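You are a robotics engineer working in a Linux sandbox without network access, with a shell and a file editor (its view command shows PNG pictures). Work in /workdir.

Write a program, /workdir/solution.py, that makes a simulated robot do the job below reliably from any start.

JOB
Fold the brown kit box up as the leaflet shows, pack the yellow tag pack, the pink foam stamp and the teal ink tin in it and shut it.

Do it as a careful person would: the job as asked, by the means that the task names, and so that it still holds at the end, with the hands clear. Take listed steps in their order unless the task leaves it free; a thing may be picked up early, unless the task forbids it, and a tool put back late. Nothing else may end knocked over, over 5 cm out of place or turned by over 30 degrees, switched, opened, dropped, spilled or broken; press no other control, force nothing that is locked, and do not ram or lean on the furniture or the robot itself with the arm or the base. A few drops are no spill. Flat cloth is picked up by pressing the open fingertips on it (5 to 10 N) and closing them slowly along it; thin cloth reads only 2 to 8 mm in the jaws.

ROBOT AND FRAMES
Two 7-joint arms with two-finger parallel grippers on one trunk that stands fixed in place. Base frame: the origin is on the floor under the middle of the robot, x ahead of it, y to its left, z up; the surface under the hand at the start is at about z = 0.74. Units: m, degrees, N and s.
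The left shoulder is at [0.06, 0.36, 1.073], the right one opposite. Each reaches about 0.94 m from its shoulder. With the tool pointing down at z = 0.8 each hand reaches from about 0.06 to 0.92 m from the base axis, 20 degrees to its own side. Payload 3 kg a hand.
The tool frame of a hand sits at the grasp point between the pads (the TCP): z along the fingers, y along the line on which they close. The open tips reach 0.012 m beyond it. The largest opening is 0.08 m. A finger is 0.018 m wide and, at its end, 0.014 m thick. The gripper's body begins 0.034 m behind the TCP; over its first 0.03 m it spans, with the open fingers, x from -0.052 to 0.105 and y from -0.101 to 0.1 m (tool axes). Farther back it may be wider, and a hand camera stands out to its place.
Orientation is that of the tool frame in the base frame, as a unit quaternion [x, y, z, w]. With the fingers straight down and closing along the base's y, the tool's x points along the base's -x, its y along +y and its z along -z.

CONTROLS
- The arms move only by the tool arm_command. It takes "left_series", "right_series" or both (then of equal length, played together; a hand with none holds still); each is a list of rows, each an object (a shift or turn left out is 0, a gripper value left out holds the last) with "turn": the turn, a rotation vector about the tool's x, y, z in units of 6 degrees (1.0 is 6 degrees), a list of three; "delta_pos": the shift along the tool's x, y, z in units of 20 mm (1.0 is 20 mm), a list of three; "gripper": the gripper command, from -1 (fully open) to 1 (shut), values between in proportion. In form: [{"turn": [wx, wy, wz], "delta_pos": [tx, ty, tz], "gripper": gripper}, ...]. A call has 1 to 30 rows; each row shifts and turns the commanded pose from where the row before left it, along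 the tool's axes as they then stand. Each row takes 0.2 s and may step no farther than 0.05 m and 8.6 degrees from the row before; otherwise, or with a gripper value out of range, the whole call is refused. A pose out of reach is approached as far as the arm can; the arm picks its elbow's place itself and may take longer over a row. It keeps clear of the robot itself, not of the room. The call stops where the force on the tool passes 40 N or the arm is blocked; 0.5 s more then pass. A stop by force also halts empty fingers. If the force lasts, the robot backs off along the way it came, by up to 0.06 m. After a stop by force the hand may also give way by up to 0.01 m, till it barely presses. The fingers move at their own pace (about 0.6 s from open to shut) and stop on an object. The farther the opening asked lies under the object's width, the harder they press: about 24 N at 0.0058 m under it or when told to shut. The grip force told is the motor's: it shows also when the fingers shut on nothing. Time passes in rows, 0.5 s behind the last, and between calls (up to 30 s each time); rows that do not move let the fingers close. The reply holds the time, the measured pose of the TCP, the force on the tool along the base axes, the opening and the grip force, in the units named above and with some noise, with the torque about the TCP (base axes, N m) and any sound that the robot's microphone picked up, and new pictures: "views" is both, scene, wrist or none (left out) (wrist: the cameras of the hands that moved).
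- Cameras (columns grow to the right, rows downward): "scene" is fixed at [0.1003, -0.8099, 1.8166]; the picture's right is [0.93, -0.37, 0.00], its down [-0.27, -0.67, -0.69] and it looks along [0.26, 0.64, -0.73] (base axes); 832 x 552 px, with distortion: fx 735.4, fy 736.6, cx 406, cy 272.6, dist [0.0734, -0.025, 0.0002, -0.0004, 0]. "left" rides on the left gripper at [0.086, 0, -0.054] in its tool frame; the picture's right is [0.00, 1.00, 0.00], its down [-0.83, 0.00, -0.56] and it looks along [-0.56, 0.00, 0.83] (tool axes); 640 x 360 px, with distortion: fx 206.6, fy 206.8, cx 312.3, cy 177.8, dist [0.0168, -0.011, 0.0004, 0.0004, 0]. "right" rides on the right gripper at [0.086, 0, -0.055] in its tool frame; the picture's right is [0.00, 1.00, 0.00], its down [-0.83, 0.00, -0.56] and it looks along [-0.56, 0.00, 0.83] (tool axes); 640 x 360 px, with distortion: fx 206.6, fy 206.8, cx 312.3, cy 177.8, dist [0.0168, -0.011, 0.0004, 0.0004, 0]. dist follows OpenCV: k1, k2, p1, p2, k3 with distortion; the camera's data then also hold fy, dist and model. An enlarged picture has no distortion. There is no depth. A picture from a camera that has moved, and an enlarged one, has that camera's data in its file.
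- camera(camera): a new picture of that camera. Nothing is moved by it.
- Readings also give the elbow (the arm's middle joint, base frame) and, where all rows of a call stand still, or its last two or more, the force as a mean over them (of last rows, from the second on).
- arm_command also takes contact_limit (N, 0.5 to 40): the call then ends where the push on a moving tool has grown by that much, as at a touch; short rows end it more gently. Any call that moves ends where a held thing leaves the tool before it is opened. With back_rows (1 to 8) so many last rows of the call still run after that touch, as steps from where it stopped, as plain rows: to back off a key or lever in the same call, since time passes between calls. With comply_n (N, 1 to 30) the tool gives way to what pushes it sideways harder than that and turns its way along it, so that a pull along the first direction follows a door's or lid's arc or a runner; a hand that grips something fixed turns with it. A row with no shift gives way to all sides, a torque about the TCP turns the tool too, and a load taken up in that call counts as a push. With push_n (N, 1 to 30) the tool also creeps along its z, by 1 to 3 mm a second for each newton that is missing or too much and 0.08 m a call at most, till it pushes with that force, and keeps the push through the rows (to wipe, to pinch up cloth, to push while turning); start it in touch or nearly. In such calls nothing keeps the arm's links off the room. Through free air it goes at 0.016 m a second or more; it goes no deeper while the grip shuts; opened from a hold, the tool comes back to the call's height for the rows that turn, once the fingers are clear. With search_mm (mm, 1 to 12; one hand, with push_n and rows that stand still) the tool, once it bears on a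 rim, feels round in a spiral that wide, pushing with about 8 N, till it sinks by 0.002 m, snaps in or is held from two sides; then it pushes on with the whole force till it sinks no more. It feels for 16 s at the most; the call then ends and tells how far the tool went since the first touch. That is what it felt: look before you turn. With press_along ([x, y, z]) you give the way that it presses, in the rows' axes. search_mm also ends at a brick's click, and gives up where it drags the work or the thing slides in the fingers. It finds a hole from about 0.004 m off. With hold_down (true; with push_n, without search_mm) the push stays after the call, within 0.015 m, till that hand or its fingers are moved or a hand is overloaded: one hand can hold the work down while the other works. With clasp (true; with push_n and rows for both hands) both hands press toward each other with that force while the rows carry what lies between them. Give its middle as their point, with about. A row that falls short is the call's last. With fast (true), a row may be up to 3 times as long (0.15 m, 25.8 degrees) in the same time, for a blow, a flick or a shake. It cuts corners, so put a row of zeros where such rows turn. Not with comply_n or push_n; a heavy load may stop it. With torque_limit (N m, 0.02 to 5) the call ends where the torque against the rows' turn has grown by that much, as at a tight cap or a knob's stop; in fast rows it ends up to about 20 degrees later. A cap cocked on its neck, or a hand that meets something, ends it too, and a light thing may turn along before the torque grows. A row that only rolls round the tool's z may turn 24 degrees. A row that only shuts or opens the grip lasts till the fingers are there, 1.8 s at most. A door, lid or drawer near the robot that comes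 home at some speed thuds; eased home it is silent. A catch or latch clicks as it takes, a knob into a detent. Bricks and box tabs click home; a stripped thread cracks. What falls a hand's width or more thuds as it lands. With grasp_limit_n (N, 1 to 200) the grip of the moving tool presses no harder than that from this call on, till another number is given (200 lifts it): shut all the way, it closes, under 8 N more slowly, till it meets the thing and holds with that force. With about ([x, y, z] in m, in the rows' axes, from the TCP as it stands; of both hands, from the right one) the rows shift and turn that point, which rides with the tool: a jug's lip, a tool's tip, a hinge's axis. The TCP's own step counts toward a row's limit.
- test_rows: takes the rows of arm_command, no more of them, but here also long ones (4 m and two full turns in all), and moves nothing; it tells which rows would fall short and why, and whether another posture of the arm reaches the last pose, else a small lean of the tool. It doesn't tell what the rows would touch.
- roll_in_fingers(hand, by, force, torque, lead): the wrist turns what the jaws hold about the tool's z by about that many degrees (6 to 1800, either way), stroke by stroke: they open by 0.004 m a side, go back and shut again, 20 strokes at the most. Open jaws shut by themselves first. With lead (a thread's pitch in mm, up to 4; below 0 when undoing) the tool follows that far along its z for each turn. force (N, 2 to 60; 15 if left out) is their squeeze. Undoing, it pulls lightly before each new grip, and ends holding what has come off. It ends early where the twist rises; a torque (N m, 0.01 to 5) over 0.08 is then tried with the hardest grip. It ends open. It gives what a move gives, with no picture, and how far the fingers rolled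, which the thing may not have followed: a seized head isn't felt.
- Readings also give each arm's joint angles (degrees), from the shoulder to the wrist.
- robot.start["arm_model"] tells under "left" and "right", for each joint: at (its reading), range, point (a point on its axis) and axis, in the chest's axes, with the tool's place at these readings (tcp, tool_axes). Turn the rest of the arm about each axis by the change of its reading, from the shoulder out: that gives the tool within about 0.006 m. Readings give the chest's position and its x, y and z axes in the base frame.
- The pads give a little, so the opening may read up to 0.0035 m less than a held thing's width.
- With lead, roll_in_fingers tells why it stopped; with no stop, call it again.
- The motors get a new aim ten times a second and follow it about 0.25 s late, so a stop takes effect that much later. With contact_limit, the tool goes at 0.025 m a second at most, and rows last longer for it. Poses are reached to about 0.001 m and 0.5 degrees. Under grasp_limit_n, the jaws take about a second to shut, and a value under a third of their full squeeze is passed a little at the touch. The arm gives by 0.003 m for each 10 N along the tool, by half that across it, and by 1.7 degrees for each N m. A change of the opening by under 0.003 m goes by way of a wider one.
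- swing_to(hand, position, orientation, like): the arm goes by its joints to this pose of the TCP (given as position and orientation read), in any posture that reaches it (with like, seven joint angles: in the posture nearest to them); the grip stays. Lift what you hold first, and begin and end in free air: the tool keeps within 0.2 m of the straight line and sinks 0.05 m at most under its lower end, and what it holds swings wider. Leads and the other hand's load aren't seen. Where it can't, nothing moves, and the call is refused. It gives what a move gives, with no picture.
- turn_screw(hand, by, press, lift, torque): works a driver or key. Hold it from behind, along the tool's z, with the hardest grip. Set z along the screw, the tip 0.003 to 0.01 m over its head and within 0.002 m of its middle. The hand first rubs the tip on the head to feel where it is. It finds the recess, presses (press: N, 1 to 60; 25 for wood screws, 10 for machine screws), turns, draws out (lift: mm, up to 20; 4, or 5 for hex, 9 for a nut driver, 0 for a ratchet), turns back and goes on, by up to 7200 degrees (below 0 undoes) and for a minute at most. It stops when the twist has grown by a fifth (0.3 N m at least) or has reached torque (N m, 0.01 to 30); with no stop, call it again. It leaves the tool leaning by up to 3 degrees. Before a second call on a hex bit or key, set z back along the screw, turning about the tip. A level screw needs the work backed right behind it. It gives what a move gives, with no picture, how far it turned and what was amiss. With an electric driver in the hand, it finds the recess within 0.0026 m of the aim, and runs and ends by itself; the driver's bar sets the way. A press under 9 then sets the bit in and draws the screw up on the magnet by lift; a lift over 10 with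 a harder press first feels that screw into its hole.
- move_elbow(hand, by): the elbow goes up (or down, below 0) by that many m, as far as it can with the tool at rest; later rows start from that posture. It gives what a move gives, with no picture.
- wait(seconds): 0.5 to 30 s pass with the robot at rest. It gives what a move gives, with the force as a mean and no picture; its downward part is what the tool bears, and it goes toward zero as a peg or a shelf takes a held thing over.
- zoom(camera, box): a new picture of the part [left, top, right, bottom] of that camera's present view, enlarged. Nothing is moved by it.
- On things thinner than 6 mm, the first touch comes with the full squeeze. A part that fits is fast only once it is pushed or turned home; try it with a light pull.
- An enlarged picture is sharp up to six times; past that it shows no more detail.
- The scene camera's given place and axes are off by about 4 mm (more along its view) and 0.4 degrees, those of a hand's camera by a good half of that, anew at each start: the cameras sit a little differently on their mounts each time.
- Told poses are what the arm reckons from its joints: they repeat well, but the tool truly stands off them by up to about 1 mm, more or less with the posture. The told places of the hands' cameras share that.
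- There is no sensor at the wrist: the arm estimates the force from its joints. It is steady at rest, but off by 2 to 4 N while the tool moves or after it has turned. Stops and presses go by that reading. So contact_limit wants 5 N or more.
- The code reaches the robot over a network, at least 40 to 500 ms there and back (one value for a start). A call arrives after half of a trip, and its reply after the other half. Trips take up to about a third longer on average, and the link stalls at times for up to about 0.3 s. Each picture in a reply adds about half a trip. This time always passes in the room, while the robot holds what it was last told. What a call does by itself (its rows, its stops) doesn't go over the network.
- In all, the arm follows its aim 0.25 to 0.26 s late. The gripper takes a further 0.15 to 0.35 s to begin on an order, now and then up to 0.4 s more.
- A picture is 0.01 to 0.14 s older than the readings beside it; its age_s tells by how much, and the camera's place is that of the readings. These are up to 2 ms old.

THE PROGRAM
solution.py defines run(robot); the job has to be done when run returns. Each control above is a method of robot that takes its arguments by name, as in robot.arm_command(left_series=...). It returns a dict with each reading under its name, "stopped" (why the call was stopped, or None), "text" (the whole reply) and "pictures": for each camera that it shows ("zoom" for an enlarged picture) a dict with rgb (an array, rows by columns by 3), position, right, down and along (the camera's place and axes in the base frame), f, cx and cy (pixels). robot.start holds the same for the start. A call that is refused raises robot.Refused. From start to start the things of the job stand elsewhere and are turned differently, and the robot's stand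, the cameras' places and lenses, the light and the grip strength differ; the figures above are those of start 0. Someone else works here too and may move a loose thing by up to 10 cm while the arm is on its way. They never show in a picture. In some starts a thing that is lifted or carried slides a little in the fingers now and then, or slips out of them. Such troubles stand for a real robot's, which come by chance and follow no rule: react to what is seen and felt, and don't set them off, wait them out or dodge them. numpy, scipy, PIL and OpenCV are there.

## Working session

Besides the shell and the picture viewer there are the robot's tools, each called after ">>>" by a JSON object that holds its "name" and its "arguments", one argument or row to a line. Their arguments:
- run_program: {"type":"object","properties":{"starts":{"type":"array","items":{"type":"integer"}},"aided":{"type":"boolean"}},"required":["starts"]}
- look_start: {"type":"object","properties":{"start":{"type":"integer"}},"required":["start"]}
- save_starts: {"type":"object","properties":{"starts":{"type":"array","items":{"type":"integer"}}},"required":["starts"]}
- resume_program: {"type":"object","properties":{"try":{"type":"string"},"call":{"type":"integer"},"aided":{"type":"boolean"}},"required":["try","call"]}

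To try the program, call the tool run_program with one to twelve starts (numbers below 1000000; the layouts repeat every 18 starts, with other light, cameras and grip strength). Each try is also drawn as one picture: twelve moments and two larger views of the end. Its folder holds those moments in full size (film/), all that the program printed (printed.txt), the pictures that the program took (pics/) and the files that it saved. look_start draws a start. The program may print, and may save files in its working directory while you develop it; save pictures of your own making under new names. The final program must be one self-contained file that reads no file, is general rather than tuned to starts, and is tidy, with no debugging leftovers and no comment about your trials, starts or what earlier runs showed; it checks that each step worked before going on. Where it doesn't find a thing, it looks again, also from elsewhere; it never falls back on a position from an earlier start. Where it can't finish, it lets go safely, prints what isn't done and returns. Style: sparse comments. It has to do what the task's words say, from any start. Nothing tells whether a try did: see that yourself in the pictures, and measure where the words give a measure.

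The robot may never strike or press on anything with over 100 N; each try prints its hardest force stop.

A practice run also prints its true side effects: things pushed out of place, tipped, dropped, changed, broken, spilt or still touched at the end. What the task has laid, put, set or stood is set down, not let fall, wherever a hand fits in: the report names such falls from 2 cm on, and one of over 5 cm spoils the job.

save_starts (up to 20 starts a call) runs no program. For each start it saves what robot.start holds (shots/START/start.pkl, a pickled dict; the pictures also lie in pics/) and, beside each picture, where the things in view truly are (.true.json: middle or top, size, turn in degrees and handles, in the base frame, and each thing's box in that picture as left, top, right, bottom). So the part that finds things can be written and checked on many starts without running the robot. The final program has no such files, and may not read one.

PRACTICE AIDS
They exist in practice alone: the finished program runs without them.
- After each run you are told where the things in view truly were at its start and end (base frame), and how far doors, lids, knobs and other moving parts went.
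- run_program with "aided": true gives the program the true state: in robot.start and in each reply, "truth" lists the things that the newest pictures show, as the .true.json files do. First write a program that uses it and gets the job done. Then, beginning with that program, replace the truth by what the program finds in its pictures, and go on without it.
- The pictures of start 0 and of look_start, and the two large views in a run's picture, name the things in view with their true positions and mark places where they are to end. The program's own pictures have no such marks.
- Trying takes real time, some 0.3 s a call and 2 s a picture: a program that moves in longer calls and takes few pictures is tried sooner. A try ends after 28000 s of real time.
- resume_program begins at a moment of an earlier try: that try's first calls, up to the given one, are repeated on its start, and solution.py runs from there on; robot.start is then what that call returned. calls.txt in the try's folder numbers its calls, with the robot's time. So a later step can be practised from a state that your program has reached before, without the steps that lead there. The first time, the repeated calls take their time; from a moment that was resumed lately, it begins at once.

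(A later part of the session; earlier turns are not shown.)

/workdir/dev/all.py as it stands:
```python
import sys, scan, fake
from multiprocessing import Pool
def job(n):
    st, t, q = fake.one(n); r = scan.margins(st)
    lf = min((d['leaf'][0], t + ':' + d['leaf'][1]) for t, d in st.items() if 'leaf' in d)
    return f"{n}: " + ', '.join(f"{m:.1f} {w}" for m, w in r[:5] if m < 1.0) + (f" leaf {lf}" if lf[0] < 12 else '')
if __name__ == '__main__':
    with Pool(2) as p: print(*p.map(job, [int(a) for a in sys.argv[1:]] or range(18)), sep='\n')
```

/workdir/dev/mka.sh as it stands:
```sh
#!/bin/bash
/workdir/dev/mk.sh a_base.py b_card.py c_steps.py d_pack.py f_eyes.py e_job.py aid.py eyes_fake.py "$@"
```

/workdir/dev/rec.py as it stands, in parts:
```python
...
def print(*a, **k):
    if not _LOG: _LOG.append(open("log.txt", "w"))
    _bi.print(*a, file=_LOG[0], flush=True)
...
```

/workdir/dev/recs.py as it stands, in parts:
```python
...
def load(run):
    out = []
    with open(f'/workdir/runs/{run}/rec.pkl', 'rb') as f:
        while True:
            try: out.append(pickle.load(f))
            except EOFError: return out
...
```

```bash
cd /workdir/dev; cat vb.py vlib.py recs.py sb.py scan.py; export OMP_NUM_THREADS=1; ./mka.sh; time python3 all.py
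```

```text
from vlib import *
import os, re
OUT = {"far side": [{"far side": 85, "far front ear": -12, "far back ear": -12}], "near side": [{"near side": 85, "near front ear": -12, "near back ear": -12}], "front ears": [{"far front ear": 86, "near front ear": 86}],
       "front wall": [LATCHED, {"front wall": 46, "wall top": 54, "inner wall": 58}], "back ears": [{"far back ear": 90, "near back ear": 90}], "far wing": [{"far wing": 54}], "near wing": [{"near wing": 54}],
       "flap1": [{"flap": 41}], "flap2": [{"flap": 90}], "back wall": [{"back wall": 42, "lid": 11}], "shut": [SHUT, {"back wall": 70, "lid": 40}], "pack": [{"back wall": 42, "lid": 11}]}
ORDER = list(OUT)
for run in sys.argv[1:]:
    S = surveys(run); rig = R0(); eyes = Eyes(rig); rig.robot = type('x', (), {'T': {}})()
    V = views_of(S[0][2], eyes.mounts); eyes.find_blank(V, .2); eyes.find_blank(V + views_of(S[1][2], eyes.mounts), 0); rig.robot.T = S[1][3]; print('==', run, pose_error(eyes)); prev = None
    for i, tag, r, T in S[2:]:
        if tag is None: continue
        rig.robot.T = T; V = views_of(r, eyes.mounts, o=rig.origin); t0 = time.time()
        if tag == 'ramp':
            eyes.follow(V, {**SHUT, 'lid': 66}); print(i, tag, pose_error(eyes))
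        elif tag in ('pack', 'park'):
            if r['left_width'] > .052 and os.environ.get('H'):
                seen = eyes.find_items(V); k = min(ITEMS, key=lambda k: np.linalg.norm(np.subtract(T[k]['centre'], r['left_position']))); print('   hover %.2f' % r['left_position'][2], k[:4], item_error(eyes, k) if k in seen else eyes.scores)
            continue
        elif len(V) == 2:
            out = OUT.get(tag[:-1], [])
            if tag in ('carry>', 'shove>'): eyes.adopt(np.r_[true_state(T)[:3] + (.004, -.004, 2), eyes.state()[3:]])
            o = ''
            if prev and out and tag != 'pack>':   # as if the step had failed
                keep = eyes.state(); eyes.locate(prev[0], out, (0,)); rig.robot.T = prev[1]; o = '   || failed: ' + re.sub(' err.*? ', ' ', pose_error(eyes)); eyes.adopt(keep); rig.robot.T = T
            ok = eyes.locate(V, out)
            if tag == 'front wall>' and eyes.angle['front wall'] > 75: print('   ', pose_error(eyes)); eyes.fixed = LATCHED; eyes.locate(V)
            if tag == 'pack>': seen = eyes.find_items(V[:1]); o = ' ' + ' '.join(k[0] + ':' + item_error(eyes, k) for k in seen)
            print(i, tag, '' if ok else 'NOT FOUND', pose_error(eyes), o); prev = V, T
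        if os.environ.get('SHOW') == str(i): save([draw(v, eyes.state(), mm) for v, mm in zip(V, DBG)])
"""vision bench helpers"""
import sys, pickle, json, glob, time
from recs import load, unpack
src = "".join(open('/workdir/dev/' + f).read() for f in ("a_base.py", "b_card.py", "c_steps.py", "d_pack.py", "f_eyes.py", "aid.py"))
exec(compile(src, "all", "exec"))
def true_state(T):
    A = true_angles(T); b = T['brown kit box']; st = np.array([*b['centre'][:2], (b['yaw'] % 360) - 180] + [A.get(MINE[h], 0) for h in HINGES], float)
    name = {v: k for k, v in SHORT.items()}; ref = {}
    for i, h in enumerate(HINGES):
        t = T.get('brown kit box ' + name[MINE[h]]); p = PANELS[h]
        if t is None or 'ear' in h or 'wing' in h: continue
        ref[i + 1] = (p.outward * p.crease, np.array(t['pivot']))
    def err(x):
        F = fold_up(np.r_[x, st[3:]]); return np.concatenate([(F[k][0] @ a + F[k][1] - b_)[:2] for k, (a, b_) in ref.items()] + [x[:2] - st[:2], [(x[2] - st[2]) * .001]])
    st[:3] = least_squares(err, st[:3]).x
    return st
def surveys(run):
    E = load(run); out = []; T = {}; R = {}
    for i, (n, kw, r, tag) in enumerate(E):
        R.update(r)
        for t in r.get('truth') or []: T[t['name']] = t
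        if r.get('pictures'): out.append((i, tag, unpack(dict(R)), dict(T)))
    return out
def views_of(r, mounts, hands=HANDS, o=(.6, 0, .746)): return [View(r['pictures'][h], h, r[h + '_width'], mounts, np.array(o)) for h in hands if h in r['pictures']]
def draw(view, state, match=None, z=2):
    im = cv2.resize(view.rgb.clip(0, 255).astype(np.uint8), None, fx=z, fy=z, interpolation=cv2.INTER_CUBIC); F = fold_up(state)
    im[cv2.resize(view.free.astype(np.uint8), None, fx=z, fy=z) == 0] //= 2
    P = lambda p: tuple(np.int32((np.array(p) + .5) * z * 16 - 8).tolist())
    for part, (R, t) in zip(PANELS.values(), F):
        uv = view.project(np.pad(part.outline, ((0, 0), (0, 1))) @ R.T + t).clip(-3000, 3000)
        for a, b in zip(uv, np.roll(uv, -1, 0)): cv2.line(im, P(a), P(b), (0, 160, 255), 1, cv2.LINE_AA, 4)
    if match is not None and len(match[0]):
        index, points, across, target, _, w = match; Rs, ts = map(np.array, zip(*F)); px = view.project(np.einsum("nij,nj->ni", Rs[index], points) + ts[index])
        e = target - (px * across).sum(1)
        for p, a, d, ww in zip(px, across, e, w): cv2.circle(im, P(p + a * d * (ww > 0)), 24, (255, 255, 0) if ww == 0 else (0, 255, 0) if abs(d) < 1.2 else (255, 0, 0), -1, cv2.LINE_AA, 4)
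    return im
def save(ims, cols=1, path='/tmp/s.png'):
    ims = list(ims) + [ims[0] * 0] * (-len(ims) % cols)
    cv2.imwrite(path, np.vstack([np.hstack(ims[i:i + cols]) for i in range(0, len(ims), cols)])[..., ::-1])
def shot(n):
    S = pickle.load(open(f'/workdir/shots/{n}/start.pkl', 'rb')); T = {}
    for f in glob.glob(f'/workdir/shots/{n}/pics/*.true.json'):
        for t in json.load(open(f))['things']: T[t['name']] = t
    return S, T
FLAT = np.r_[.02, .02, 5, np.full(14, .5)]

class R0:
    def __init__(s): s.origin = np.array([.62, 0, BOARD_Z]); s.axes = np.eye(3)
import pickle, cv2, numpy as np
from scipy.spatial.transform import Rotation as Rot
def load(run):
    out = []
    with open(f'/workdir/runs/{run}/rec.pkl', 'rb') as f:
        while True:
            try: out.append(pickle.load(f))
            except EOFError: return out
def unpack(r):
    r = dict(r); r["pictures"] = {k: {**p, "rgb": cv2.imdecode(p["rgb"], 1)} for k, p in (r.get("pictures") or {}).items()}; return r
def aims(E):
    """commanded poses after each call"""
    H = ('left', 'right'); P = {h: (np.array(E[0][2][h + '_position']), Rot.from_quat(E[0][2][h + '_orientation']).as_matrix()) for h in H}; out = []
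    for name, kw, r, tag in E:
        if name == 'arm_command' and 'refused' not in r:
            for h in H:
                for row in kw.get(h + '_series') or []:
                    p, R = P[h]; P[h] = (p + R @ np.array(row.get('delta_pos', [0, 0, 0])) * .02, R @ Rot.from_rotvec(np.radians(np.array(row.get('turn', [0, 0, 0])) * 6)).as_matrix())
            if r['stopped'] or 'short by' in r['text']: P = {h: (np.array(r[h + '_position']), Rot.from_quat(r[h + '_orientation']).as_matrix()) for h in H}
        out.append(dict(P))
    return out
from vlib import *
for n in map(int, sys.argv[1:]):
    S, T = shot(n); tr = true_state(T); rig = R0(); eyes = Eyes(rig); V = views_of(S, eyes.mounts); t0 = time.time()
    ok = eyes.find_blank(V, 0.2); d = eyes.state() - tr; o = f'{n} {ok} {eyes.support:.2f} {(d[:2]*1000).round(1)} {d[2]:.1f} t{time.time()-t0:.1f}'
    try:
        eyes.find_board(V); B = rot(EZ, tr[2]); o += f' edge {1000*((eyes.board[0] - [*tr[:2], 0]) @ B)[0]:.0f} {heading(eyes.board[1]) - tr[2]:.1f} leaf {1000*eyes.leaflet:.0f}'
    except Hitch as h: o += ' noedge'
    t0 = time.time(); seen = eyes.find_items(V)
    for k in ITEMS:
        o += f' {k[0]}{eyes.scores[k]:.2f}'
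        if k in seen: o += str(((eyes.items[k][0][:2] - T[k]['centre'][:2]) * 1000).round().astype(int)).replace(' ', ',') + (f"{(eyes.items[k][1] - T[k]['yaw'] + ITEMS[k].symmetry/2) % ITEMS[k].symmetry - ITEMS[k].symmetry/2:.0f}" if k[0] != 't' else '')
    print(o, 't%.1f' % (time.time() - t0))
"""scan.py steps xs ys yaws [right swivel]: worst normalised margin for a box at these base poses"""
import sys, io, contextlib, importlib.util, itertools
from fake import *
STATE = {}
ORDER = ["far side", "near side", "front ears", "front wall", "back ears", "far wing", "near wing", "flap1", "flap2", "back wall", "shut"]
def mod():
    spec = importlib.util.spec_from_file_location('sol', '/workdir/solution.py'); m = importlib.util.module_from_spec(spec); spec.loader.exec_module(m); return m
def sim(steps, x, y, yaw, off=-0.08, sw=None):
    m = mod(); f = Fake(3); f.wall = .54; f.B = rot(EZ, yaw); f.c = np.array([x, y, .746]) - f.B @ [off, 0, 0]
    if sw is not None: m.SWIVEL["right"] = sw
    f.T['brown kit box'] = {'centre': [x, y, .747], 'yaw': yaw + 180}; f.gaps = False
    with contextlib.redirect_stdout(io.StringIO()):
        j = m.Job(f); j.eyes.find_blank(); j.eyes.home = (f.c, f.B); F = j.fold
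        acts = dict(zip(ORDER, (F.far_side, F.near_side, F.front_ears, F.front_wall, F.back_ears, F.far_wing, F.near_wing, F.start_flap, F.crease_flap, F.back_wall, F.shut)))
        for k in ORDER[:ORDER.index(steps[0])]: m.stage(j.rig, "pre", **m.AFTER.get(k, {}))
        m.stage(j.rig, "pre"); j.survey(); j.rig.swing_elbow("left", 0); j.survey(); f.stats.clear(); f.gaps = True
        for k in steps:
            m.stage(j.rig, k); acts[k](); m.stage(j.rig, k + ">", **m.AFTER.get(k, {})); j.survey()
    return f.stats
def margins(st):
    out = []
    for tag, d in st.items():
        for k, (v, e) in d.items():
            m = v / 10 if k[0] == 'J' else (v - 4) / 15 if k == 'arm' else (v - 27) / 15 if k[:2] == 'q4' else v / 40 if k == 'wall' else -1 if k[:3] == 'err' and v < -1 else None
            if m is not None: out.append((m, tag.replace(' ', '')[:6] + ('>' * tag.endswith('>')) + ':' + (k[1] + e if k[0] == 'J' else k)))
    return sorted(out)
def job(a): return margins(sim(*a))
if __name__ == '__main__':
    from multiprocessing import Pool
    steps = sys.argv[1].split(','); xs, ys, yaws = ([float(v) for v in a.split(',')] for a in sys.argv[2:5]); sws = [float(v) for v in sys.argv[5].split(',')] if len(sys.argv) > 5 else [None]
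    G = list(itertools.product(sws, yaws, ys, xs))
    with Pool(2) as p: res = p.map(job, [(steps, x, y, yaw, -0.08, sw) for sw, yaw, y, x in G])
    for i in range(0, len(G), len(xs)): print('sw', G[i][0], 'yaw', G[i][1], 'y', G[i][2], '|', ' | '.join(f"{r[0][0]:.1f} {r[0][1]}" for r in res[i:i + len(xs)]))
0: 0.3 backwa:arm, 0.4 pack:wall, 0.7 backea:rq4 leaf (7, 'back ears:rbody')
1:  leaf (9, 'shove:rblock')
2: 0.1 backwa:arm, 0.3 pack:wall, 0.7 pack:lq4, 0.7 backea:rq4 leaf (4, 'back ears:rbody')
3:  leaf (9, 'shove:rblock')
4: 0.8 backwa:arm, 0.9 nearsi:arm leaf (8, 'front ears:lbody')
5:  leaf (9, 'shove:rblock')
6: 0.3 backwa:arm, 0.4 pack:wall, 1.0 pack:lq4 leaf (9, 'shove:rblock')
7: 0.4 backwa:arm, 0.7 nearsi:arm, 0.9 backea:rq4 leaf (9, 'shove:rblock')
8:  leaf (9, 'shove:rblock')
9: 0.8 start:wall leaf (9, 'shove:rblock')
10: 0.6 start:wall leaf (9, 'shove:rblock')
11:  leaf (9, 'shove:rblock')
12:  leaf (9, 'shove:rblock')
13: 0.1 backwa:arm, 0.9 nearsi:arm leaf (9, 'shove:rblock')
14: 0.7 pack:wall leaf (9, 'shove:rblock')
15:  leaf (9, 'shove:rblock')
16:  leaf (9, 'shove:rblock')
17: 0.8 start:wall leaf (5, 'back ears:rbody')
real	1m14.850s
user	2m27.312s
sys	0m0.111s
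```

>>> {"name": "run_program", "arguments": {
  "starts": [0,2,7,8,14],
  "aided": true
}}

```text
start 0: the program ran to its end; ended at 633 s after 380 calls; force stops 0; side effects: none; picture: runs/054_start0/film.png
truly, at the start (base frame, m): brown kit box middle [0.525, -0.04, 0.747], turned 177.0 degrees; yellow tag pack middle [0.67, 0.307, 0.755], turned -99.0 degrees; brown kit box inside top [0.525, -0.041, 0.749], turned 177.0 degrees; pink foam stamp middle [0.393, 0.192, 0.756], turned 125.0 degrees; teal ink tin middle [0.519, 0.41, 0.755], turned 104.0 degrees; leaflet middle [0.785, -0.076, 0.879], turned -93.0 degrees; brown kit box left side middle [0.643, -0.046, 0.747], turned to 0.0 degrees (shut 90.0, open 0.0); brown kit box left front ear middle [0.649, 0.061, 0.747], turned to -0.0 degrees (shut 90.0, open 0.0); black work board middle [0.614, -0.066, 0.743], turned -93.0 degrees; brown kit box front wall middle [0.531, 0.068, 0.747], turned to -0.0 degrees (shut 90.0, open 0.0); brown kit box wall top middle [0.533, 0.098, 0.747], turned to -0.0 degrees (shut 90.0, open 0.0); brown kit box left back ear middle [0.637, -0.154, 0.747], turned to 0.0 degrees (shut 90.0, open 0.0); brown kit box inner wall middle [0.535, 0.128, 0.747], turned to 0.0 degrees (shut 90.0, open 0.0); brown kit box back wall middle [0.519, -0.148, 0.747], turned to -0.0 degrees (shut 90.0, open 0.0); brown kit box right side middle [0.407, -0.033, 0.747], turned to 0.0 degrees (shut 90.0, open 0.0); brown kit box right front ear middle [0.414, 0.074, 0.747], turned to -0.0 degrees (shut 90.0, open 0.0)
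truly, at the end (base frame, m): brown kit box wall top middle [0.488, 0.005, 0.801], turned to 85.9 degrees (shut 90.0, open 0.0); brown kit box front wall middle [0.487, 0.008, 0.774], turned to 89.5 degrees (shut 90.0, open 0.0); brown kit box inner wall middle [0.488, 0.001, 0.775], turned to 93.3 degrees (shut 90.0, open 0.0); brown kit box lid middle [0.498, -0.078, 0.797], turned to 92.0 degrees (shut 90.0, open 0.0); brown kit box left lid wing middle [0.585, -0.065, 0.777], turned to 88.0 degrees (shut 90.0, open 0.0); brown kit box left side middle [0.588, -0.062, 0.774], turned to 89.8 degrees (shut 90.0, open 0.0); brown kit box right lid wing middle [0.411, -0.086, 0.777], turned to 88.1 degrees (shut 90.0, open 0.0); brown kit box right side middle [0.407, -0.085, 0.774], turned to 89.9 degrees (shut 90.0, open 0.0); black work board middle [0.614, -0.066, 0.743], turned -93.0 degrees; brown kit box back wall middle [0.507, -0.154, 0.774], turned to 90.5 degrees (shut 90.0, open 0.0); leaflet middle [0.786, -0.076, 0.879], turned -93.0 degrees
truly, parts that move: brown kit box left side turns from 90 (shut) to 0 (open) degrees: 0 at the start, 0 to 146.9 on the way, 89.8 at the end; brown kit box left front ear turns from 90 (shut) to 0 (open) degrees: -0 at the start, -27.9 to 140.9 on the way, 89.6 at the end; brown kit box front wall turns from 90 (shut) to 0 (open) degrees: -0 at the start, -0.1 to 90.6 on the way, 89.5 at the end; brown kit box wall top turns from 90 (shut) to 0 (open) degrees: -0 at the start, -0.1 to 97.7 on the way, 85.9 at the end; brown kit box left back ear turns from 90 (shut) to 0 (open) degrees: 0 at the start, -27.9 to 160.9 on the way, 92.4 at the end; brown kit box inner wall turns from 90 (shut) to 0 (open) degrees: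 0 at the start, 0 to 101.5 on the way, 93.3 at the end; brown kit box back wall turns from 90 (shut) to 0 (open) degrees: -0 at the start, -0.2 to 90.5 on the way, 90.5 at the end; brown kit box right side turns from 90 (shut) to 0 (open) degrees: 0 at the start, -3.7 to 147.2 on the way, 89.9 at the end
END shut> call 380 Ls=90 Rs=90 Lfe=90 Rfe=90 Fw=90 Wt=86 Iw=93 Lbe=92 Rbe=90 Bw=90 Lid=92 Lw=88 Rw=88 Fl=93 box=[0.497, -0.073] yaw=-173.0

start 2: the program ran to its end; ended at 454 s after 262 calls; force stops 1, the hardest at 40 N; side effects: none; picture: runs/054_start2/film.png
truly, at the start (base frame, m): brown kit box middle [0.521, -0.045, 0.747], turned 180.0 degrees; yellow tag pack middle [0.678, 0.225, 0.755], turned 147.0 degrees; brown kit box inside top [0.521, -0.047, 0.749], turned 180.0 degrees; pink foam stamp middle [0.391, 0.297, 0.756], turned -85.0 degrees; teal ink tin middle [0.472, 0.339, 0.756], turned -29.0 degrees; brown kit box right side middle [0.402, -0.045, 0.747], turned to 0.0 degrees (shut 90.0, open 0.0); brown kit box back wall middle [0.52, -0.153, 0.747], turned to -0.0 degrees (shut 90.0, open 0.0); brown kit box right back ear middle [0.402, -0.152, 0.747], turned to 0.0 degrees (shut 90.0, open 0.0); brown kit box front wall middle [0.521, 0.063, 0.747], turned to -0.0 degrees (shut 90.0, open 0.0); black work board middle [0.611, -0.067, 0.743], turned -90.0 degrees; brown kit box right front ear middle [0.403, 0.063, 0.747], turned to -0.0 degrees (shut 90.0, open 0.0); brown kit box left side middle [0.639, -0.045, 0.747], turned to 0.0 degrees (shut 90.0, open 0.0); brown kit box wall top middle [0.521, 0.093, 0.747], turned to -0.0 degrees (shut 90.0, open 0.0); brown kit box left back ear middle [0.638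, -0.153, 0.747], turned to 0.0 degrees (shut 90.0, open 0.0); brown kit box lid middle [0.52, -0.256, 0.747], turned to 0.0 degrees (shut 90.0, open 0.0); brown kit box inner wall middle [0.521, 0.123, 0.747], turned to -0.0 degrees (shut 90.0, open 0.0)
truly, at the end (base frame, m): brown kit box middle [0.482, -0.096, 0.747], turned -176.0 degrees; brown kit box inside top [0.482, -0.097, 0.749], turned -176.0 degrees; pink foam stamp middle [0.392, 0.297, 0.756], turned -85.0 degrees; teal ink tin middle [0.472, 0.339, 0.756], turned -29.0 degrees; brown kit box lid flap middle [0.496, -0.299, 0.912], turned to 91.2 degrees (shut 90.0, open 0.0); brown kit box lid middle [0.494, -0.267, 0.84], turned to 10.5 degrees (shut 90.0, open 0.0); brown kit box left lid wing middle [0.593, -0.25, 0.853], turned to 52.3 degrees (shut 90.0, open 0.0); brown kit box right lid wing middle [0.395, -0.263, 0.853], turned to 54.6 degrees (shut 90.0, open 0.0); leaflet middle [0.728, -0.277, 0.879], turned -75.0 degrees; brown kit box back wall middle [0.489, -0.198, 0.764], turned to 39.5 degrees (shut 90.0, open 0.0); brown kit box left back ear middle [0.55, -0.168, 0.774], turned to 91.9 degrees (shut 90.0, open 0.0); brown kit box right back ear middle [0.426, -0.178, 0.774], turned to 90.7 degrees (shut 90.0, open 0.0); brown kit box wall top middle [0.477, -0.017, 0.801], turned to 84.9 degrees (shut 90.0, open 0.0); brown kit box front wall middle [0.477, -0.014, 0.774], turned to 89.5 degrees (shut 90.0, open 0.0); brown kit box left side middle [0.574, -0.089, 0.774], turned to 89.9 degrees (shut 90.0, open 0.0); brown kit box inner wall middle [0.477, -0.021, 0.775], turned to 94.3 degrees (shut 90.0, open 0.0)
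truly, parts that move: brown kit box right side turns from 90 (shut) to 0 (open) degrees: 0 at the start, -4.7 to 147.3 on the way, 90.1 at the end; brown kit box back wall turns from 90 (shut) to 0 (open) degrees: -0 at the start, -3.4 to 90.5 on the way, 39.5 at the end; brown kit box right back ear turns from 90 (shut) to 0 (open) degrees: 0 at the start, -29.4 to 157.6 on the way, 90.7 at the end; brown kit box front wall turns from 90 (shut) to 0 (open) degrees: -0 at the start, -0 to 90.6 on the way, 89.5 at the end; brown kit box right front ear turns from 90 (shut) to 0 (open) degrees: -0 at the start, -29.5 to 147.4 on the way, 89.6 at the end; brown kit box left side turns from 90 (shut) to 0 (open) degrees: 0 at the start, 0 to 146 on the way, 89.9 at the end; brown kit box wall top turns from 90 (shut) to 0 (open) degrees: -0 at the start, -0.1 to 97.7 on the way, 84.9 at the end; brown kit box left back ear turns from 90 (shut) to 0 (open) degrees: 0 at the start, -26.9 to 159.9 on the way, 91.9 at the end
FAILED Hitch('stopped in row 1 (left hand): the arm was blocked (forearm on something outside); the commanded pose is now the measured one')
END pack> call 262 Ls=90 Rs=90 Lfe=90 Rfe=90 Fw=90 Wt=85 Iw=94 Lbe=92 Rbe=91 Bw=40 Lid=10 Lw=52 Rw=55 Fl=91 box=[0.482, -0.096] yaw=-176.0

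start 7: the program ran to its end; ended at 561 s after 309 calls; force stops 0; side effects: none; picture: runs/054_start7/film.png
truly, at the start (base frame, m): brown kit box middle [0.548, 0.038, 0.747], turned 174.0 degrees; yellow tag pack middle [0.679, 0.365, 0.755], turned 26.0 degrees; brown kit box inside top [0.548, 0.036, 0.749], turned 174.0 degrees; pink foam stamp middle [0.484, 0.347, 0.756], turned -72.0 degrees; teal ink tin middle [0.612, 0.276, 0.756], turned 67.0 degrees; brown kit box inner wall middle [0.565, 0.205, 0.747], turned to -0.0 degrees (shut 90.0, open 0.0); brown kit box wall top middle [0.562, 0.176, 0.747], turned to -0.0 degrees (shut 90.0, open 0.0); brown kit box right front ear middle [0.442, 0.157, 0.747], turned to -0.0 degrees (shut 90.0, open 0.0); brown kit box back wall middle [0.537, -0.07, 0.747], turned to -0.0 degrees (shut 90.0, open 0.0); brown kit box right back ear middle [0.419, -0.057, 0.747], turned to 0.0 degrees (shut 90.0, open 0.0); brown kit box right lid wing middle [0.419, -0.164, 0.747], turned to 0.0 degrees (shut 90.0, open 0.0); brown kit box lid middle [0.526, -0.172, 0.747], turned to 0.0 degrees (shut 90.0, open 0.0); brown kit box front wall middle [0.559, 0.146, 0.747], turned to -0.0 degrees (shut 90.0, open 0.0); brown kit box right side middle [0.43, 0.05, 0.747], turned to 0.0 degrees (shut 90.0, open 0.0); brown kit box left back ear middle [0.654, -0.081, 0.747], turned to 0.0 degrees (shut 90.0, open 0.0); brown kit box left lid wing middle [0.633, -0.186, 0.747], turned to 0.0 degrees (shut 90.0, open 0.0)
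truly, at the end (base frame, m): brown kit box wall top middle [0.495, 0.007, 0.801], turned to 85.7 degrees (shut 90.0, open 0.0); brown kit box front wall middle [0.495, 0.01, 0.774], turned to 89.5 degrees (shut 90.0, open 0.0); brown kit box inner wall middle [0.496, 0.003, 0.775], turned to 93.5 degrees (shut 90.0, open 0.0); brown kit box lid middle [0.503, -0.076, 0.797], turned to 92.1 degrees (shut 90.0, open 0.0); brown kit box left lid wing middle [0.59, -0.066, 0.777], turned to 88.1 degrees (shut 90.0, open 0.0); brown kit box left side middle [0.594, -0.063, 0.774], turned to 89.9 degrees (shut 90.0, open 0.0); black work board middle [0.635, 0.007, 0.743], turned -96.0 degrees; brown kit box right side middle [0.411, -0.08, 0.774], turned to 89.9 degrees (shut 90.0, open 0.0); brown kit box back wall middle [0.51, -0.153, 0.774], turned to 90.4 degrees (shut 90.0, open 0.0); leaflet middle [0.806, -0.01, 0.879], turned -96.0 degrees
truly, parts that move: brown kit box inner wall turns from 90 (shut) to 0 (open) degrees: -0 at the start, -0 to 110.7 on the way, 93.5 at the end; brown kit box wall top turns from 90 (shut) to 0 (open) degrees: -0 at the start, -0 to 97.7 on the way, 85.7 at the end; brown kit box right front ear turns from 90 (shut) to 0 (open) degrees: -0 at the start, -32.9 to 147.8 on the way, 89.6 at the end; brown kit box back wall turns from 90 (shut) to 0 (open) degrees: -0 at the start, -5.4 to 90.5 on the way, 90.4 at the end; brown kit box right back ear turns from 90 (shut) to 0 (open) degrees: 0 at the start, -32.8 to 158.2 on the way, 91.2 at the end; brown kit box right lid wing turns from 90 (shut) to 0 (open) degrees: 0 at the start, -2.6 to 113.5 on the way, 88.1 at the end; brown kit box lid turns from 90 (shut) to 0 (open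) degrees: 0 at the start, -3.1 to 92.1 on the way, 92.1 at the end; brown kit box front wall turns from 90 (shut) to 0 (open) degrees: -0 at the start, -0 to 90.6 on the way, 89.5 at the end
END shut> call 309 Ls=90 Rs=90 Lfe=90 Rfe=90 Fw=90 Wt=86 Iw=94 Lbe=91 Rbe=91 Bw=90 Lid=92 Lw=88 Rw=88 Fl=93 box=[0.502, -0.072] yaw=-175.0

start 8: the program ran to its end; ended at 590 s after 328 calls; force stops 0; side effects: none; picture: runs/054_start8/film.png
truly, at the start (base frame, m): brown kit box middle [0.654, -0.009, 0.747], turned -170.0 degrees; yellow tag pack middle [0.696, 0.382, 0.755], turned -174.0 degrees; brown kit box inside top [0.654, -0.011, 0.749], turned -170.0 degrees; pink foam stamp middle [0.467, 0.268, 0.756], turned -74.0 degrees; teal ink tin middle [0.473, 0.146, 0.756], turned -2.0 degrees; brown kit box inner wall middle [0.626, 0.156, 0.747], turned to -0.0 degrees (shut 90.0, open 0.0); brown kit box right back ear middle [0.556, -0.135, 0.747], turned to 0.0 degrees (shut 90.0, open 0.0); brown kit box wall top middle [0.631, 0.127, 0.747], turned to -0.0 degrees (shut 90.0, open 0.0); brown kit box right side middle [0.538, -0.029, 0.747], turned to 0.0 degrees (shut 90.0, open 0.0); brown kit box right front ear middle [0.52, 0.077, 0.747], turned to -0.0 degrees (shut 90.0, open 0.0); brown kit box right lid wing middle [0.584, -0.239, 0.747], turned to 0.0 degrees (shut 90.0, open 0.0); brown kit box back wall middle [0.672, -0.116, 0.747], turned to -0.0 degrees (shut 90.0, open 0.0); brown kit box front wall middle [0.636, 0.098, 0.747], turned to -0.0 degrees (shut 90.0, open 0.0); brown kit box lid middle [0.689, -0.217, 0.747], turned to 0.0 degrees (shut 90.0, open 0.0); brown kit box left front ear middle [0.753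, 0.117, 0.747], turned to -0.0 degrees (shut 90.0, open 0.0); black work board middle [0.746, -0.016, 0.743], turned -80.0 degrees
truly, at the end (base frame, m): brown kit box wall top middle [0.592, 0.003, 0.801], turned to 82.6 degrees (shut 90.0, open 0.0); brown kit box front wall middle [0.592, 0.006, 0.774], turned to 89.5 degrees (shut 90.0, open 0.0); brown kit box inner wall middle [0.593, -0.001, 0.775], turned to 96.6 degrees (shut 90.0, open 0.0); brown kit box lid middle [0.598, -0.08, 0.797], turned to 92.0 degrees (shut 90.0, open 0.0); brown kit box right side middle [0.506, -0.082, 0.774], turned to 89.9 degrees (shut 90.0, open 0.0); brown kit box left side middle [0.689, -0.069, 0.774], turned to 89.9 degrees (shut 90.0, open 0.0); brown kit box back wall middle [0.603, -0.157, 0.774], turned to 90.5 degrees (shut 90.0, open 0.0); black work board middle [0.747, -0.016, 0.743], turned -80.0 degrees; leaflet middle [0.916, 0.013, 0.879], turned -80.0 degrees; yellow t-shirt middle [0.751, -0.689, 0.773], its own corners (two of the hem, then the upper outer ends) [[0.841, -0.658, 0.75], [0.759, -0.651, 0.741], [0.68, -0.619, 0.745], [0.787, -0.775, 0.741]], the middle of its top edge [0.67, -0.727, 0.754], 20% lying open
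truly, parts that move: brown kit box inner wall turns from 90 (shut) to 0 (open) degrees: -0 at the start, -0 to 109.3 on the way, 96.6 at the end; brown kit box right back ear turns from 90 (shut) to 0 (open) degrees: 0 at the start, -26.3 to 160.2 on the way, 92.3 at the end; brown kit box wall top turns from 90 (shut) to 0 (open) degrees: -0 at the start, -0 to 97.6 on the way, 82.6 at the end; brown kit box right side turns from 90 (shut) to 0 (open) degrees: 0 at the start, -4.1 to 145.8 on the way, 89.9 at the end; brown kit box right front ear turns from 90 (shut) to 0 (open) degrees: -0 at the start, -26.3 to 149.3 on the way, 89.6 at the end; brown kit box right lid wing turns from 90 (shut) to 0 (open) degrees: 0 at the start, -5 to 111.7 on the way, 88.1 at the end; brown kit box back wall turns from 90 (shut) to 0 (open) degrees: -0 at the start, -5.2 to 90.5 on the way, 90.5 at the end; brown kit box front wall turns from 90 (shut) to 0 (open) degrees: -0 at the start, -0 to 90.8 on the way, 89.5 at the end
END shut> call 328 Ls=90 Rs=90 Lfe=90 Rfe=90 Fw=90 Wt=83 Iw=97 Lbe=91 Rbe=92 Bw=90 Lid=92 Lw=88 Rw=88 Fl=92 box=[0.598, -0.075] yaw=-176.0

start 14: the program ran to its end; ended at 583 s after 312 calls; force stops 1, the hardest at 45 N; side effects: none; picture: runs/054_start14/film.png
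truly, at the start (base frame, m): brown kit box middle [0.689, 0.049, 0.747], turned -177.0 degrees; yellow tag pack middle [0.684, 0.384, 0.755], turned 67.0 degrees; brown kit box inside top [0.689, 0.048, 0.749], turned -177.0 degrees; pink foam stamp middle [0.622, 0.469, 0.756], turned 36.0 degrees; teal ink tin middle [0.804, 0.265, 0.756], turned 174.0 degrees; brown kit box right side middle [0.571, 0.044, 0.747], turned to 0.0 degrees (shut 90.0, open 0.0); brown kit box right back ear middle [0.576, -0.064, 0.747], turned to 0.0 degrees (shut 90.0, open 0.0); brown kit box right front ear middle [0.566, 0.151, 0.747], turned to -0.0 degrees (shut 90.0, open 0.0); brown kit box back wall middle [0.694, -0.059, 0.747], turned to -0.0 degrees (shut 90.0, open 0.0); brown kit box right lid wing middle [0.592, -0.17, 0.747], turned to 0.0 degrees (shut 90.0, open 0.0); brown kit box front wall middle [0.684, 0.158, 0.747], turned to -0.0 degrees (shut 90.0, open 0.0); brown kit box wall top middle [0.683, 0.187, 0.747], turned to -0.0 degrees (shut 90.0, open 0.0); brown kit box lid middle [0.699, -0.162, 0.747], turned to 0.0 degrees (shut 90.0, open 0.0); brown kit box inner wall middle [0.681, 0.217, 0.747], turned to -0.0 degrees (shut 90.0, open 0.0); black work board middle [0.78, 0.032, 0.743], turned -87.0 degrees; brown kit box left side middle [0.807, 0.055, 0.747], turned to 0.0 degrees (shut 90.0, open 0.0)
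truly, at the end (base frame, m): brown kit box wall top middle [0.625, 0.009, 0.801], turned to 82.3 degrees (shut 90.0, open 0.0); brown kit box front wall middle [0.625, 0.012, 0.774], turned to 89.5 degrees (shut 90.0, open 0.0); brown kit box inner wall middle [0.625, 0.005, 0.775], turned to 96.9 degrees (shut 90.0, open 0.0); brown kit box lid middle [0.628, -0.074, 0.797], turned to 91.8 degrees (shut 90.0, open 0.0); brown kit box right side middle [0.537, -0.074, 0.774], turned to 90.1 degrees (shut 90.0, open 0.0); brown kit box left side middle [0.72, -0.066, 0.774], turned to 89.8 degrees (shut 90.0, open 0.0); brown kit box back wall middle [0.632, -0.151, 0.774], turned to 90.5 degrees (shut 90.0, open 0.0); black work board middle [0.78, 0.032, 0.743], turned -87.0 degrees; leaflet middle [0.952, 0.04, 0.879], turned -87.0 degrees; yellow t-shirt middle [0.801, -0.739, 0.773], its own corners (two of the hem, then the upper outer ends) [[0.891, -0.708, 0.75], [0.809, -0.701, 0.741], [0.73, -0.669, 0.745], [0.837, -0.825, 0.741]], the middle of its top edge [0.72, -0.777, 0.754], 20% lying open
truly, parts that move: brown kit box right side turns from 90 (shut) to 0 (open) degrees: 0 at the start, -3.7 to 145.4 on the way, 90.1 at the end; brown kit box right back ear turns from 90 (shut) to 0 (open) degrees: 0 at the start, -25.1 to 157.5 on the way, 91.1 at the end; brown kit box right front ear turns from 90 (shut) to 0 (open) degrees: -0 at the start, -25.2 to 148.9 on the way, 89.6 at the end; brown kit box back wall turns from 90 (shut) to 0 (open) degrees: -0 at the start, -5.5 to 90.5 on the way, 90.5 at the end; brown kit box right lid wing turns from 90 (shut) to 0 (open) degrees: 0 at the start, -6.9 to 110 on the way, 88.1 at the end; brown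 kit box front wall turns from 90 (shut) to 0 (open) degrees: -0 at the start, -0 to 90.7 on the way, 89.5 at the end; brown kit box wall top turns from 90 (shut) to 0 (open) degrees: -0 at the start, -0.1 to 97.8 on the way, 82.3 at the end; brown kit box lid turns from 90 (shut) to 0 (open) degrees: 0 at the start, -3.1 to 91.8 on the way, 91.8 at the end
END shut> call 312 Ls=90 Rs=90 Lfe=90 Rfe=90 Fw=90 Wt=82 Iw=97 Lbe=92 Rbe=91 Bw=90 Lid=92 Lw=88 Rw=88 Fl=93 box=[0.628, -0.07] yaw=-177.0
```

```bash
cd /workdir/runs; grep -E "==|board|item|again|plan|MISS|: |Hitch|followed" 054_start2/log.txt | cut -c1-230; tail -5 054_start2/printed.txt | cut -c1-400
```

```text
5 == begin sup0.86 err-0.7,1.8,0.1  t=9 d[1,-2,1] 0 sw2,35
board [-180.    0.    0.] 0.0 0.348 [array([-0.3, -0.3, -4. , -0. ,  0.2, -0.1]), array([ 1.9,  1.1,  0.1, -0.2,  0. ,  0.1])]
14 == shove sup0.86 err-0.6,1.4,0.1  t=26 d[0,-2,1] 0 sw0,31
26 == far side sup0.85 err-0.5,1.4,0.1  t=52 Ls=84 Lfe=-11 Lbe=-11 d[1,-2,2] -0 sw0,33
37 == near side sup0.86 err-0.6,1.9,-0.0  t=79 Ls=84 Rs=85 Lfe=-11 Rfe=-13 Lbe=-11 Rbe=-13 d[1,-1,1] -0 sw0,34
50 == carry sup0.86 err-1.1,1.9,0.0  t=92 Ls=84 Rs=85 Lfe=-11 Rfe=-13 Lbe=-11 Rbe=-13 d[1,-2,1] 0 sw0,33
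69 == front ears sup0.81 err-1.0,1.7,-0.0  t=131 Ls=85 Rs=82 Lfe=81 Rfe=84 Lbe=-11 Rbe=-13 d[1,-1,1] 0 sw-1,33
85 palm 0.0094 heard: click, click l[-49,79,10]F[-4,7,25] r[93,-39,30]F[4,1,12] Fw=90 Wt=85 Iw=96 d[2,0,1] 0 sw-9,39
86 firm 0.0092 heard: click, click l[-49,79,10]F[2,1,6] r[93,-39,30]F[1,-1,14] Fw=90 Wt=85 Iw=96 d[2,0,1] 0 sw-9,39
96 == front wall sup0.80 err-0.5,1.7,-0.1 Wt:85~76 t=180 Lbe=-11 Rbe=-13 d[1,-2,1] 0 sw-4,32
116 == back ears sup0.71 err-0.6,1.8,0.0  t=225 Lbe=92 Rbe=91 d[1,-2,1] 0 sw-5,34
129 == carry sup0.67 err-0.6,1.8,-0.1  t=240 Lbe=92 Rbe=91 d[0,-2,1] 0 sw-1,32
144 == far wing sup0.71 err-1.2,2.0,0.1  t=267 Lbe=92 Rbe=91 Lw=52 d[1,-2,1] -0 sw0,36
157 == near wing sup0.67 err-1.0,1.8,0.2  t=294 Lbe=92 Rbe=91 Lw=52 Rw=55 d[1,-2,1] -0 sw0,38
170 == carry sup0.73 err-0.7,1.8,0.5  t=308 Lbe=92 Rbe=91 Lw=52 Rw=55 d[1,-1,2] -1 sw-1,39
188 == flap1 sup0.75 err-0.6,1.8,0.0  t=339 Lbe=92 Rbe=91 Lw=52 Rw=55 Fl=42 d[1,-2,1] -0 sw-1,36
203 == flap2 sup0.65 err-0.6,1.7,0.1 Fl:92~99 t=364 Lbe=92 Rbe=91 Lw=52 Rw=55 Fl=92 d[1,-2,1] 0 sw-1,37
216 == carry sup0.61 err-0.5,1.5,0.0 Fl:92~99 t=379 Lbe=92 Rbe=91 Lw=52 Rw=55 Fl=92 d[1,-1,1] -0 sw-6,38
235 == back wall sup0.66 err-0.9,1.7,0.3 Fl:91~99 t=413 Lbe=92 Rbe=91 Bw=42 Lid=11 Lw=52 Rw=55 Fl=91 d[0,-2,1] -0 sw-6,37
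plan yellow tag pack room 0 az 53 [0.187 0.292 0.006]
again sc0.59 err0,2,-1 [3. 1. 0.]
plan yellow tag pack room 1 az 53 [0.19  0.293 0.006]
again sc0.72 err-3,3,0 [84. 16.  0.]
plan yellow tag pack room 6 az 40 [0.274 0.309 0.006]
again sc0.57 err1,3,0 [ 4. -0.  0.]
plan yellow tag pack room 6 az 40 [0.278 0.309 0.006]
again sc0.53 err1,2,0 [-0. -1.  0.]
pack: stopped in row 6 (left hand): the force on the tool passed its limit at 40 N (the readings are from after the stop); the commanded pose is now the measured one
on the way to a view: stopped in row 11 (left hand): the arm was blocked; the commanded pose is now the measured one
    raise Hitch(reply["stopped"] or short[0])
<run_path>.Hitch: stopped in row 11 (left hand): the arm was blocked; the commanded pose is now the measured one
    try: _run(P)
    self.step("pack", lambda: packer.pack(name), lambda: packer.packed(name), lambda: self.check_item(name), 5)
    self.step("pack", lambda: packer.pack(name), lambda: packer.packed(name), lambda: self.check_item(name), 5)
  File "solution.py", line 1226, in check_item
    rig.go(**{hand: moved(rig.aimed(hand), dz=0.02, width=OPEN)})
    raise Hitch(reply["stopped"] or short[0])
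<run_path>.Hitch: stopped in row 1 (left hand): the arm was blocked (forearm on something outside); the commanded pose is now the measured one
FAILED Hitch('stopped in row 1 (left hand): the arm was blocked (forearm on something outside); the commanded pose is now the measured one')
END pack> call 262 Ls=90 Rs=90 Lfe=90 Rfe=90 Fw=90 Wt=85 Iw=94 Lbe=92 Rbe=91 Bw=40 Lid=10 Lw=52 Rw=55 Fl=91 box=[0.482, -0.096] yaw=-176.0
```

View /workdir/runs/054_start2/film.png

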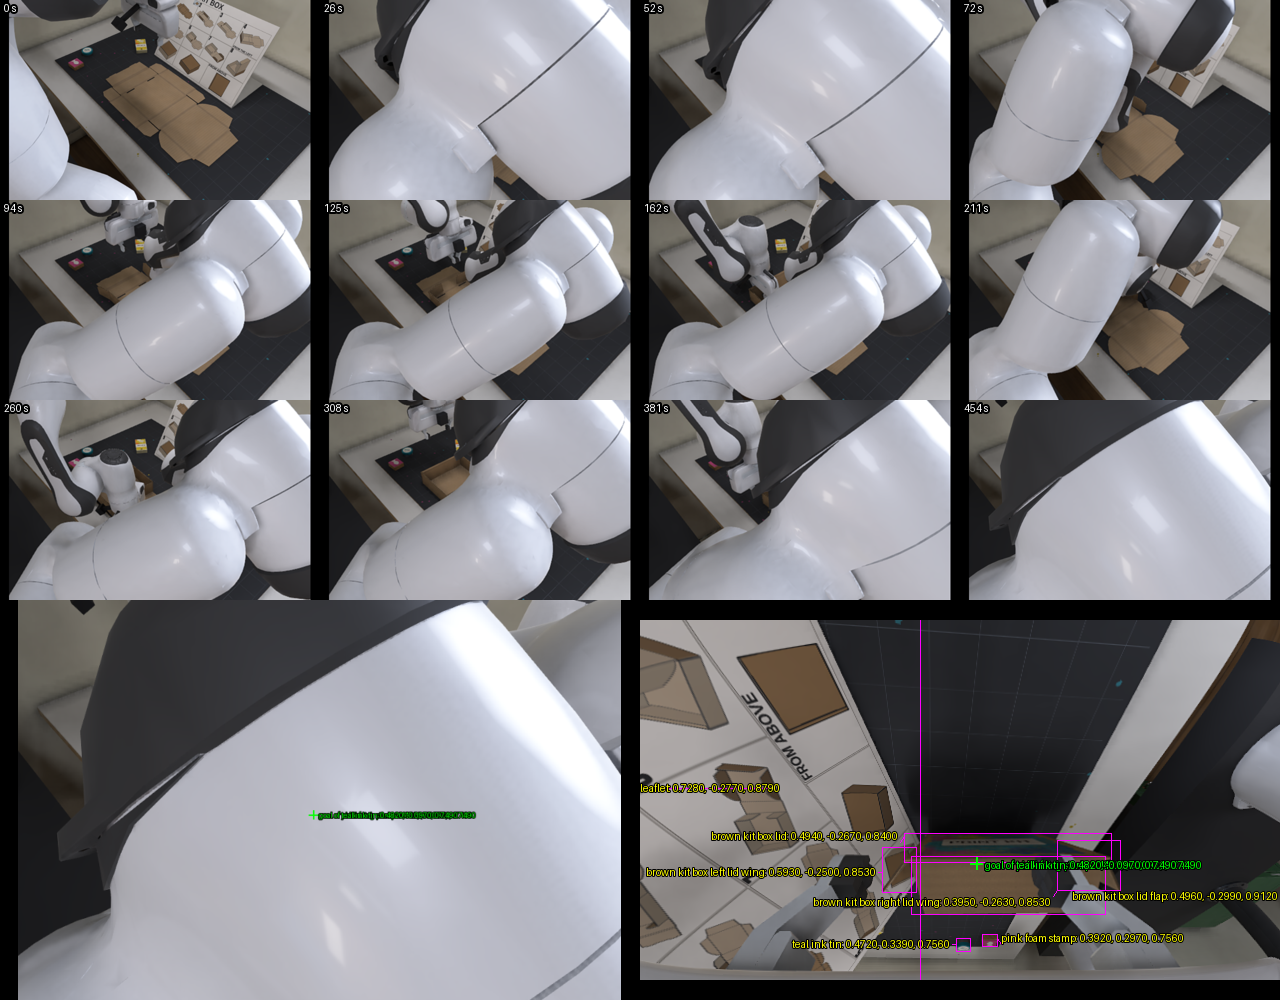

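```bash
cd /workdir/dev; cat > t.py <<'E'
from recs import *
import sys
E=load(sys.argv[1]); T={}
for i,(n,kw,r,tag) in enumerate(E):
    for t in r.get('truth') or []: T[t['name']]=t
    if int(sys.argv[2])<=i<=int(sys.argv[3]) and 'left_position' in r:
        R=Rot.from_quat(r['left_orientation']).as_matrix()
        print(i,n,len(kw.get('left_series') or []),'t%.0f'%r['time'],np.round(r['left_position'],3),'az%.0f'%np.degrees(np.arctan2(R[1,0],R[0,0])),np.round(r['left_force']),r['left_width'],(r['stopped'] or '')[:40], {k[:6]:(np.round(T[k]['centre'],3).tolist(),T[k]['yaw']) for k in ('leaflet','yellow tag pack')})
print(T['leaflet'])
E
python3 t.py 054_start2 234 262; cat views.py
```

```text
236 arm_command 7 t415 [0.675 0.227 0.864] az56 [-0. -1. -1.] 0.0661  {'leafle': ([0.782, -0.067, 0.879], -90.0), 'yellow': ([0.679, 0.225, 0.755], 147.0)}
238 arm_command 5 t417 [0.678 0.228 0.789] az56 [-2. -0.  0.] 0.0661  {'leafle': ([0.782, -0.067, 0.879], -90.0), 'yellow': ([0.765, 0.245, 0.755], 133.0)}
240 arm_command 2 t419 [0.678 0.227 0.864] az56 [-2. -0. -1.] 0.0661  {'leafle': ([0.782, -0.067, 0.879], -90.0), 'yellow': ([0.765, 0.245, 0.755], 133.0)}
241 arm_command 3 t420 [0.761 0.248 0.865] az43 [-2.  1.  0.] 0.0661  {'leafle': ([0.783, -0.067, 0.879], -90.0), 'yellow': ([0.765, 0.245, 0.755], 133.0)}
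243 arm_command 5 t422 [0.766 0.249 0.789] az43 [-1.  0. -0.] 0.0661  {'leafle': ([0.783, -0.067, 0.879], -90.0), 'yellow': ([0.765, 0.245, 0.755], 133.0)}
245 arm_command 5 t424 [0.766 0.248 0.764] az43 [-1. -1. -0.] 0.0661  {'leafle': ([0.783, -0.067, 0.879], -90.0), 'yellow': ([0.765, 0.245, 0.755], 133.0)}
246 arm_command 4 t426 [0.766 0.248 0.764] az43 [-0. -1. -1.] 0.0475  {'leafle': ([0.783, -0.067, 0.879], -90.0), 'yellow': ([0.764, 0.245, 0.755], 133.0)}
247 arm_command 4 t427 [0.766 0.248 0.838] az43 [-0. -1. -2.] 0.0475  {'leafle': ([0.783, -0.067, 0.879], -90.0), 'yellow': ([0.764, 0.246, 0.829], 133.0)}
248 arm_command 14 t430 [ 0.543 -0.079  0.838] az93 [-0. -0.  0.] 0.0475  {'leafle': ([0.783, -0.067, 0.879], -90.0), 'yellow': ([0.543, -0.082, 0.829], -177.0)}
249 arm_command 13 t432 [ 0.541 -0.078  0.818] az93 [ 2. -0. -1.] 0.0475 stopped in row 6 (left hand): the force  {'leafle': ([0.783, -0.067, 0.879], -90.0), 'yellow': ([0.542, -0.082, 0.81], -176.0)}
250 arm_command 1 t433 [ 0.541 -0.079  0.838] az93 [ 1.  1. -2.] 0.0475  {'leafle': ([0.783, -0.067, 0.879], -90.0), 'yellow': ([0.542, -0.082, 0.829], -176.0)}
251 arm_command 14 t436 [0.765 0.248 0.839] az43 [ 1. -1. -3.] 0.0475  {'leafle': ([0.728, -0.277, 0.879], -75.0), 'yellow': ([0.764, 0.246, 0.83], 134.0)}
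252 arm_command 14 t440 [0.766 0.249 0.773] az43 [0. 1. 1.] 0.0475  {'leafle': ([0.728, -0.277, 0.879], -75.0), 'yellow': ([0.765, 0.246, 0.765], 133.0)}
253 arm_command 2 t441 [0.766 0.248 0.766] az43 [-0.  0.  2.] 0.0475  {'leafle': ([0.728, -0.277, 0.879], -75.0), 'yellow': ([0.765, 0.246, 0.757], 133.0)}
254 arm_command 4 t442 [0.766 0.248 0.766] az43 [-1.  1.  2.] 0.0554  {'leafle': ([0.728, -0.277, 0.879], -75.0), 'yellow': ([0.765, 0.246, 0.755], 133.0)}
255 arm_command 4 t444 [0.766 0.248 0.846] az43 [-1.  2.  0.] 0.0554  {'leafle': ([0.728, -0.277, 0.879], -75.0), 'yellow': ([0.765, 0.246, 0.755], 133.0)}
256 arm_command 1 t445 [0.766 0.249 0.846] az43 [-1.  3.  2.] 0.0554  {'leafle': ([0.728, -0.277, 0.879], -75.0), 'yellow': ([0.765, 0.246, 0.755], 133.0)}
257 arm_command 10 t447 [0.523 0.034 0.919] az93 [0. 1. 1.] 0.0799  {'leafle': ([0.728, -0.277, 0.879], -75.0), 'yellow': ([0.765, 0.246, 0.755], 133.0)}
260 arm_command 1 t449 [0.523 0.034 0.918] az93 [0. 1. 1.] 0.0799  {'leafle': ([0.728, -0.277, 0.879], -75.0), 'yellow': ([0.765, 0.246, 0.755], 133.0)}
261 arm_command 13 t452 [0.411 0.244 0.978] az165 [-1.  1.  2.] 0.0799 stopped in row 11 (left hand): the arm w {'leafle': ([0.728, -0.277, 0.879], -75.0), 'yellow': ([0.765, 0.246, 0.755], 133.0)}
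262 arm_command 1 t454 [0.41  0.244 0.984] az165 [ 1. -0.  2.] 0.0799 stopped in row 1 (left hand): the arm wa {'leafle': ([0.728, -0.277, 0.879], -75.0), 'yellow': ([0.765, 0.246, 0.755], 133.0)}
{'name': 'leaflet', 'centre': [0.728, -0.277, 0.879], 'size': [0.42, 0.193, 0.265], 'yaw': -75.0, 'tilt': 0, 'foot_top_z': [0.746, 1.011]}
import sys; from recs import *
E = load(sys.argv[1]); S = [(i, e) for i, e in enumerate(E) if len(e[2].get('pictures') or {}) >= 2]
print([(i, e[3]) for i, e in S])
rows = []
for k in map(int, sys.argv[2:]):
    P = unpack(S[k][1][2])['pictures']; rows.append(np.hstack([P[c]['rgb'] for c in ('left', 'right')]))
cv2.imwrite('/tmp/s.png', np.vstack(rows)[..., ::-1])
```

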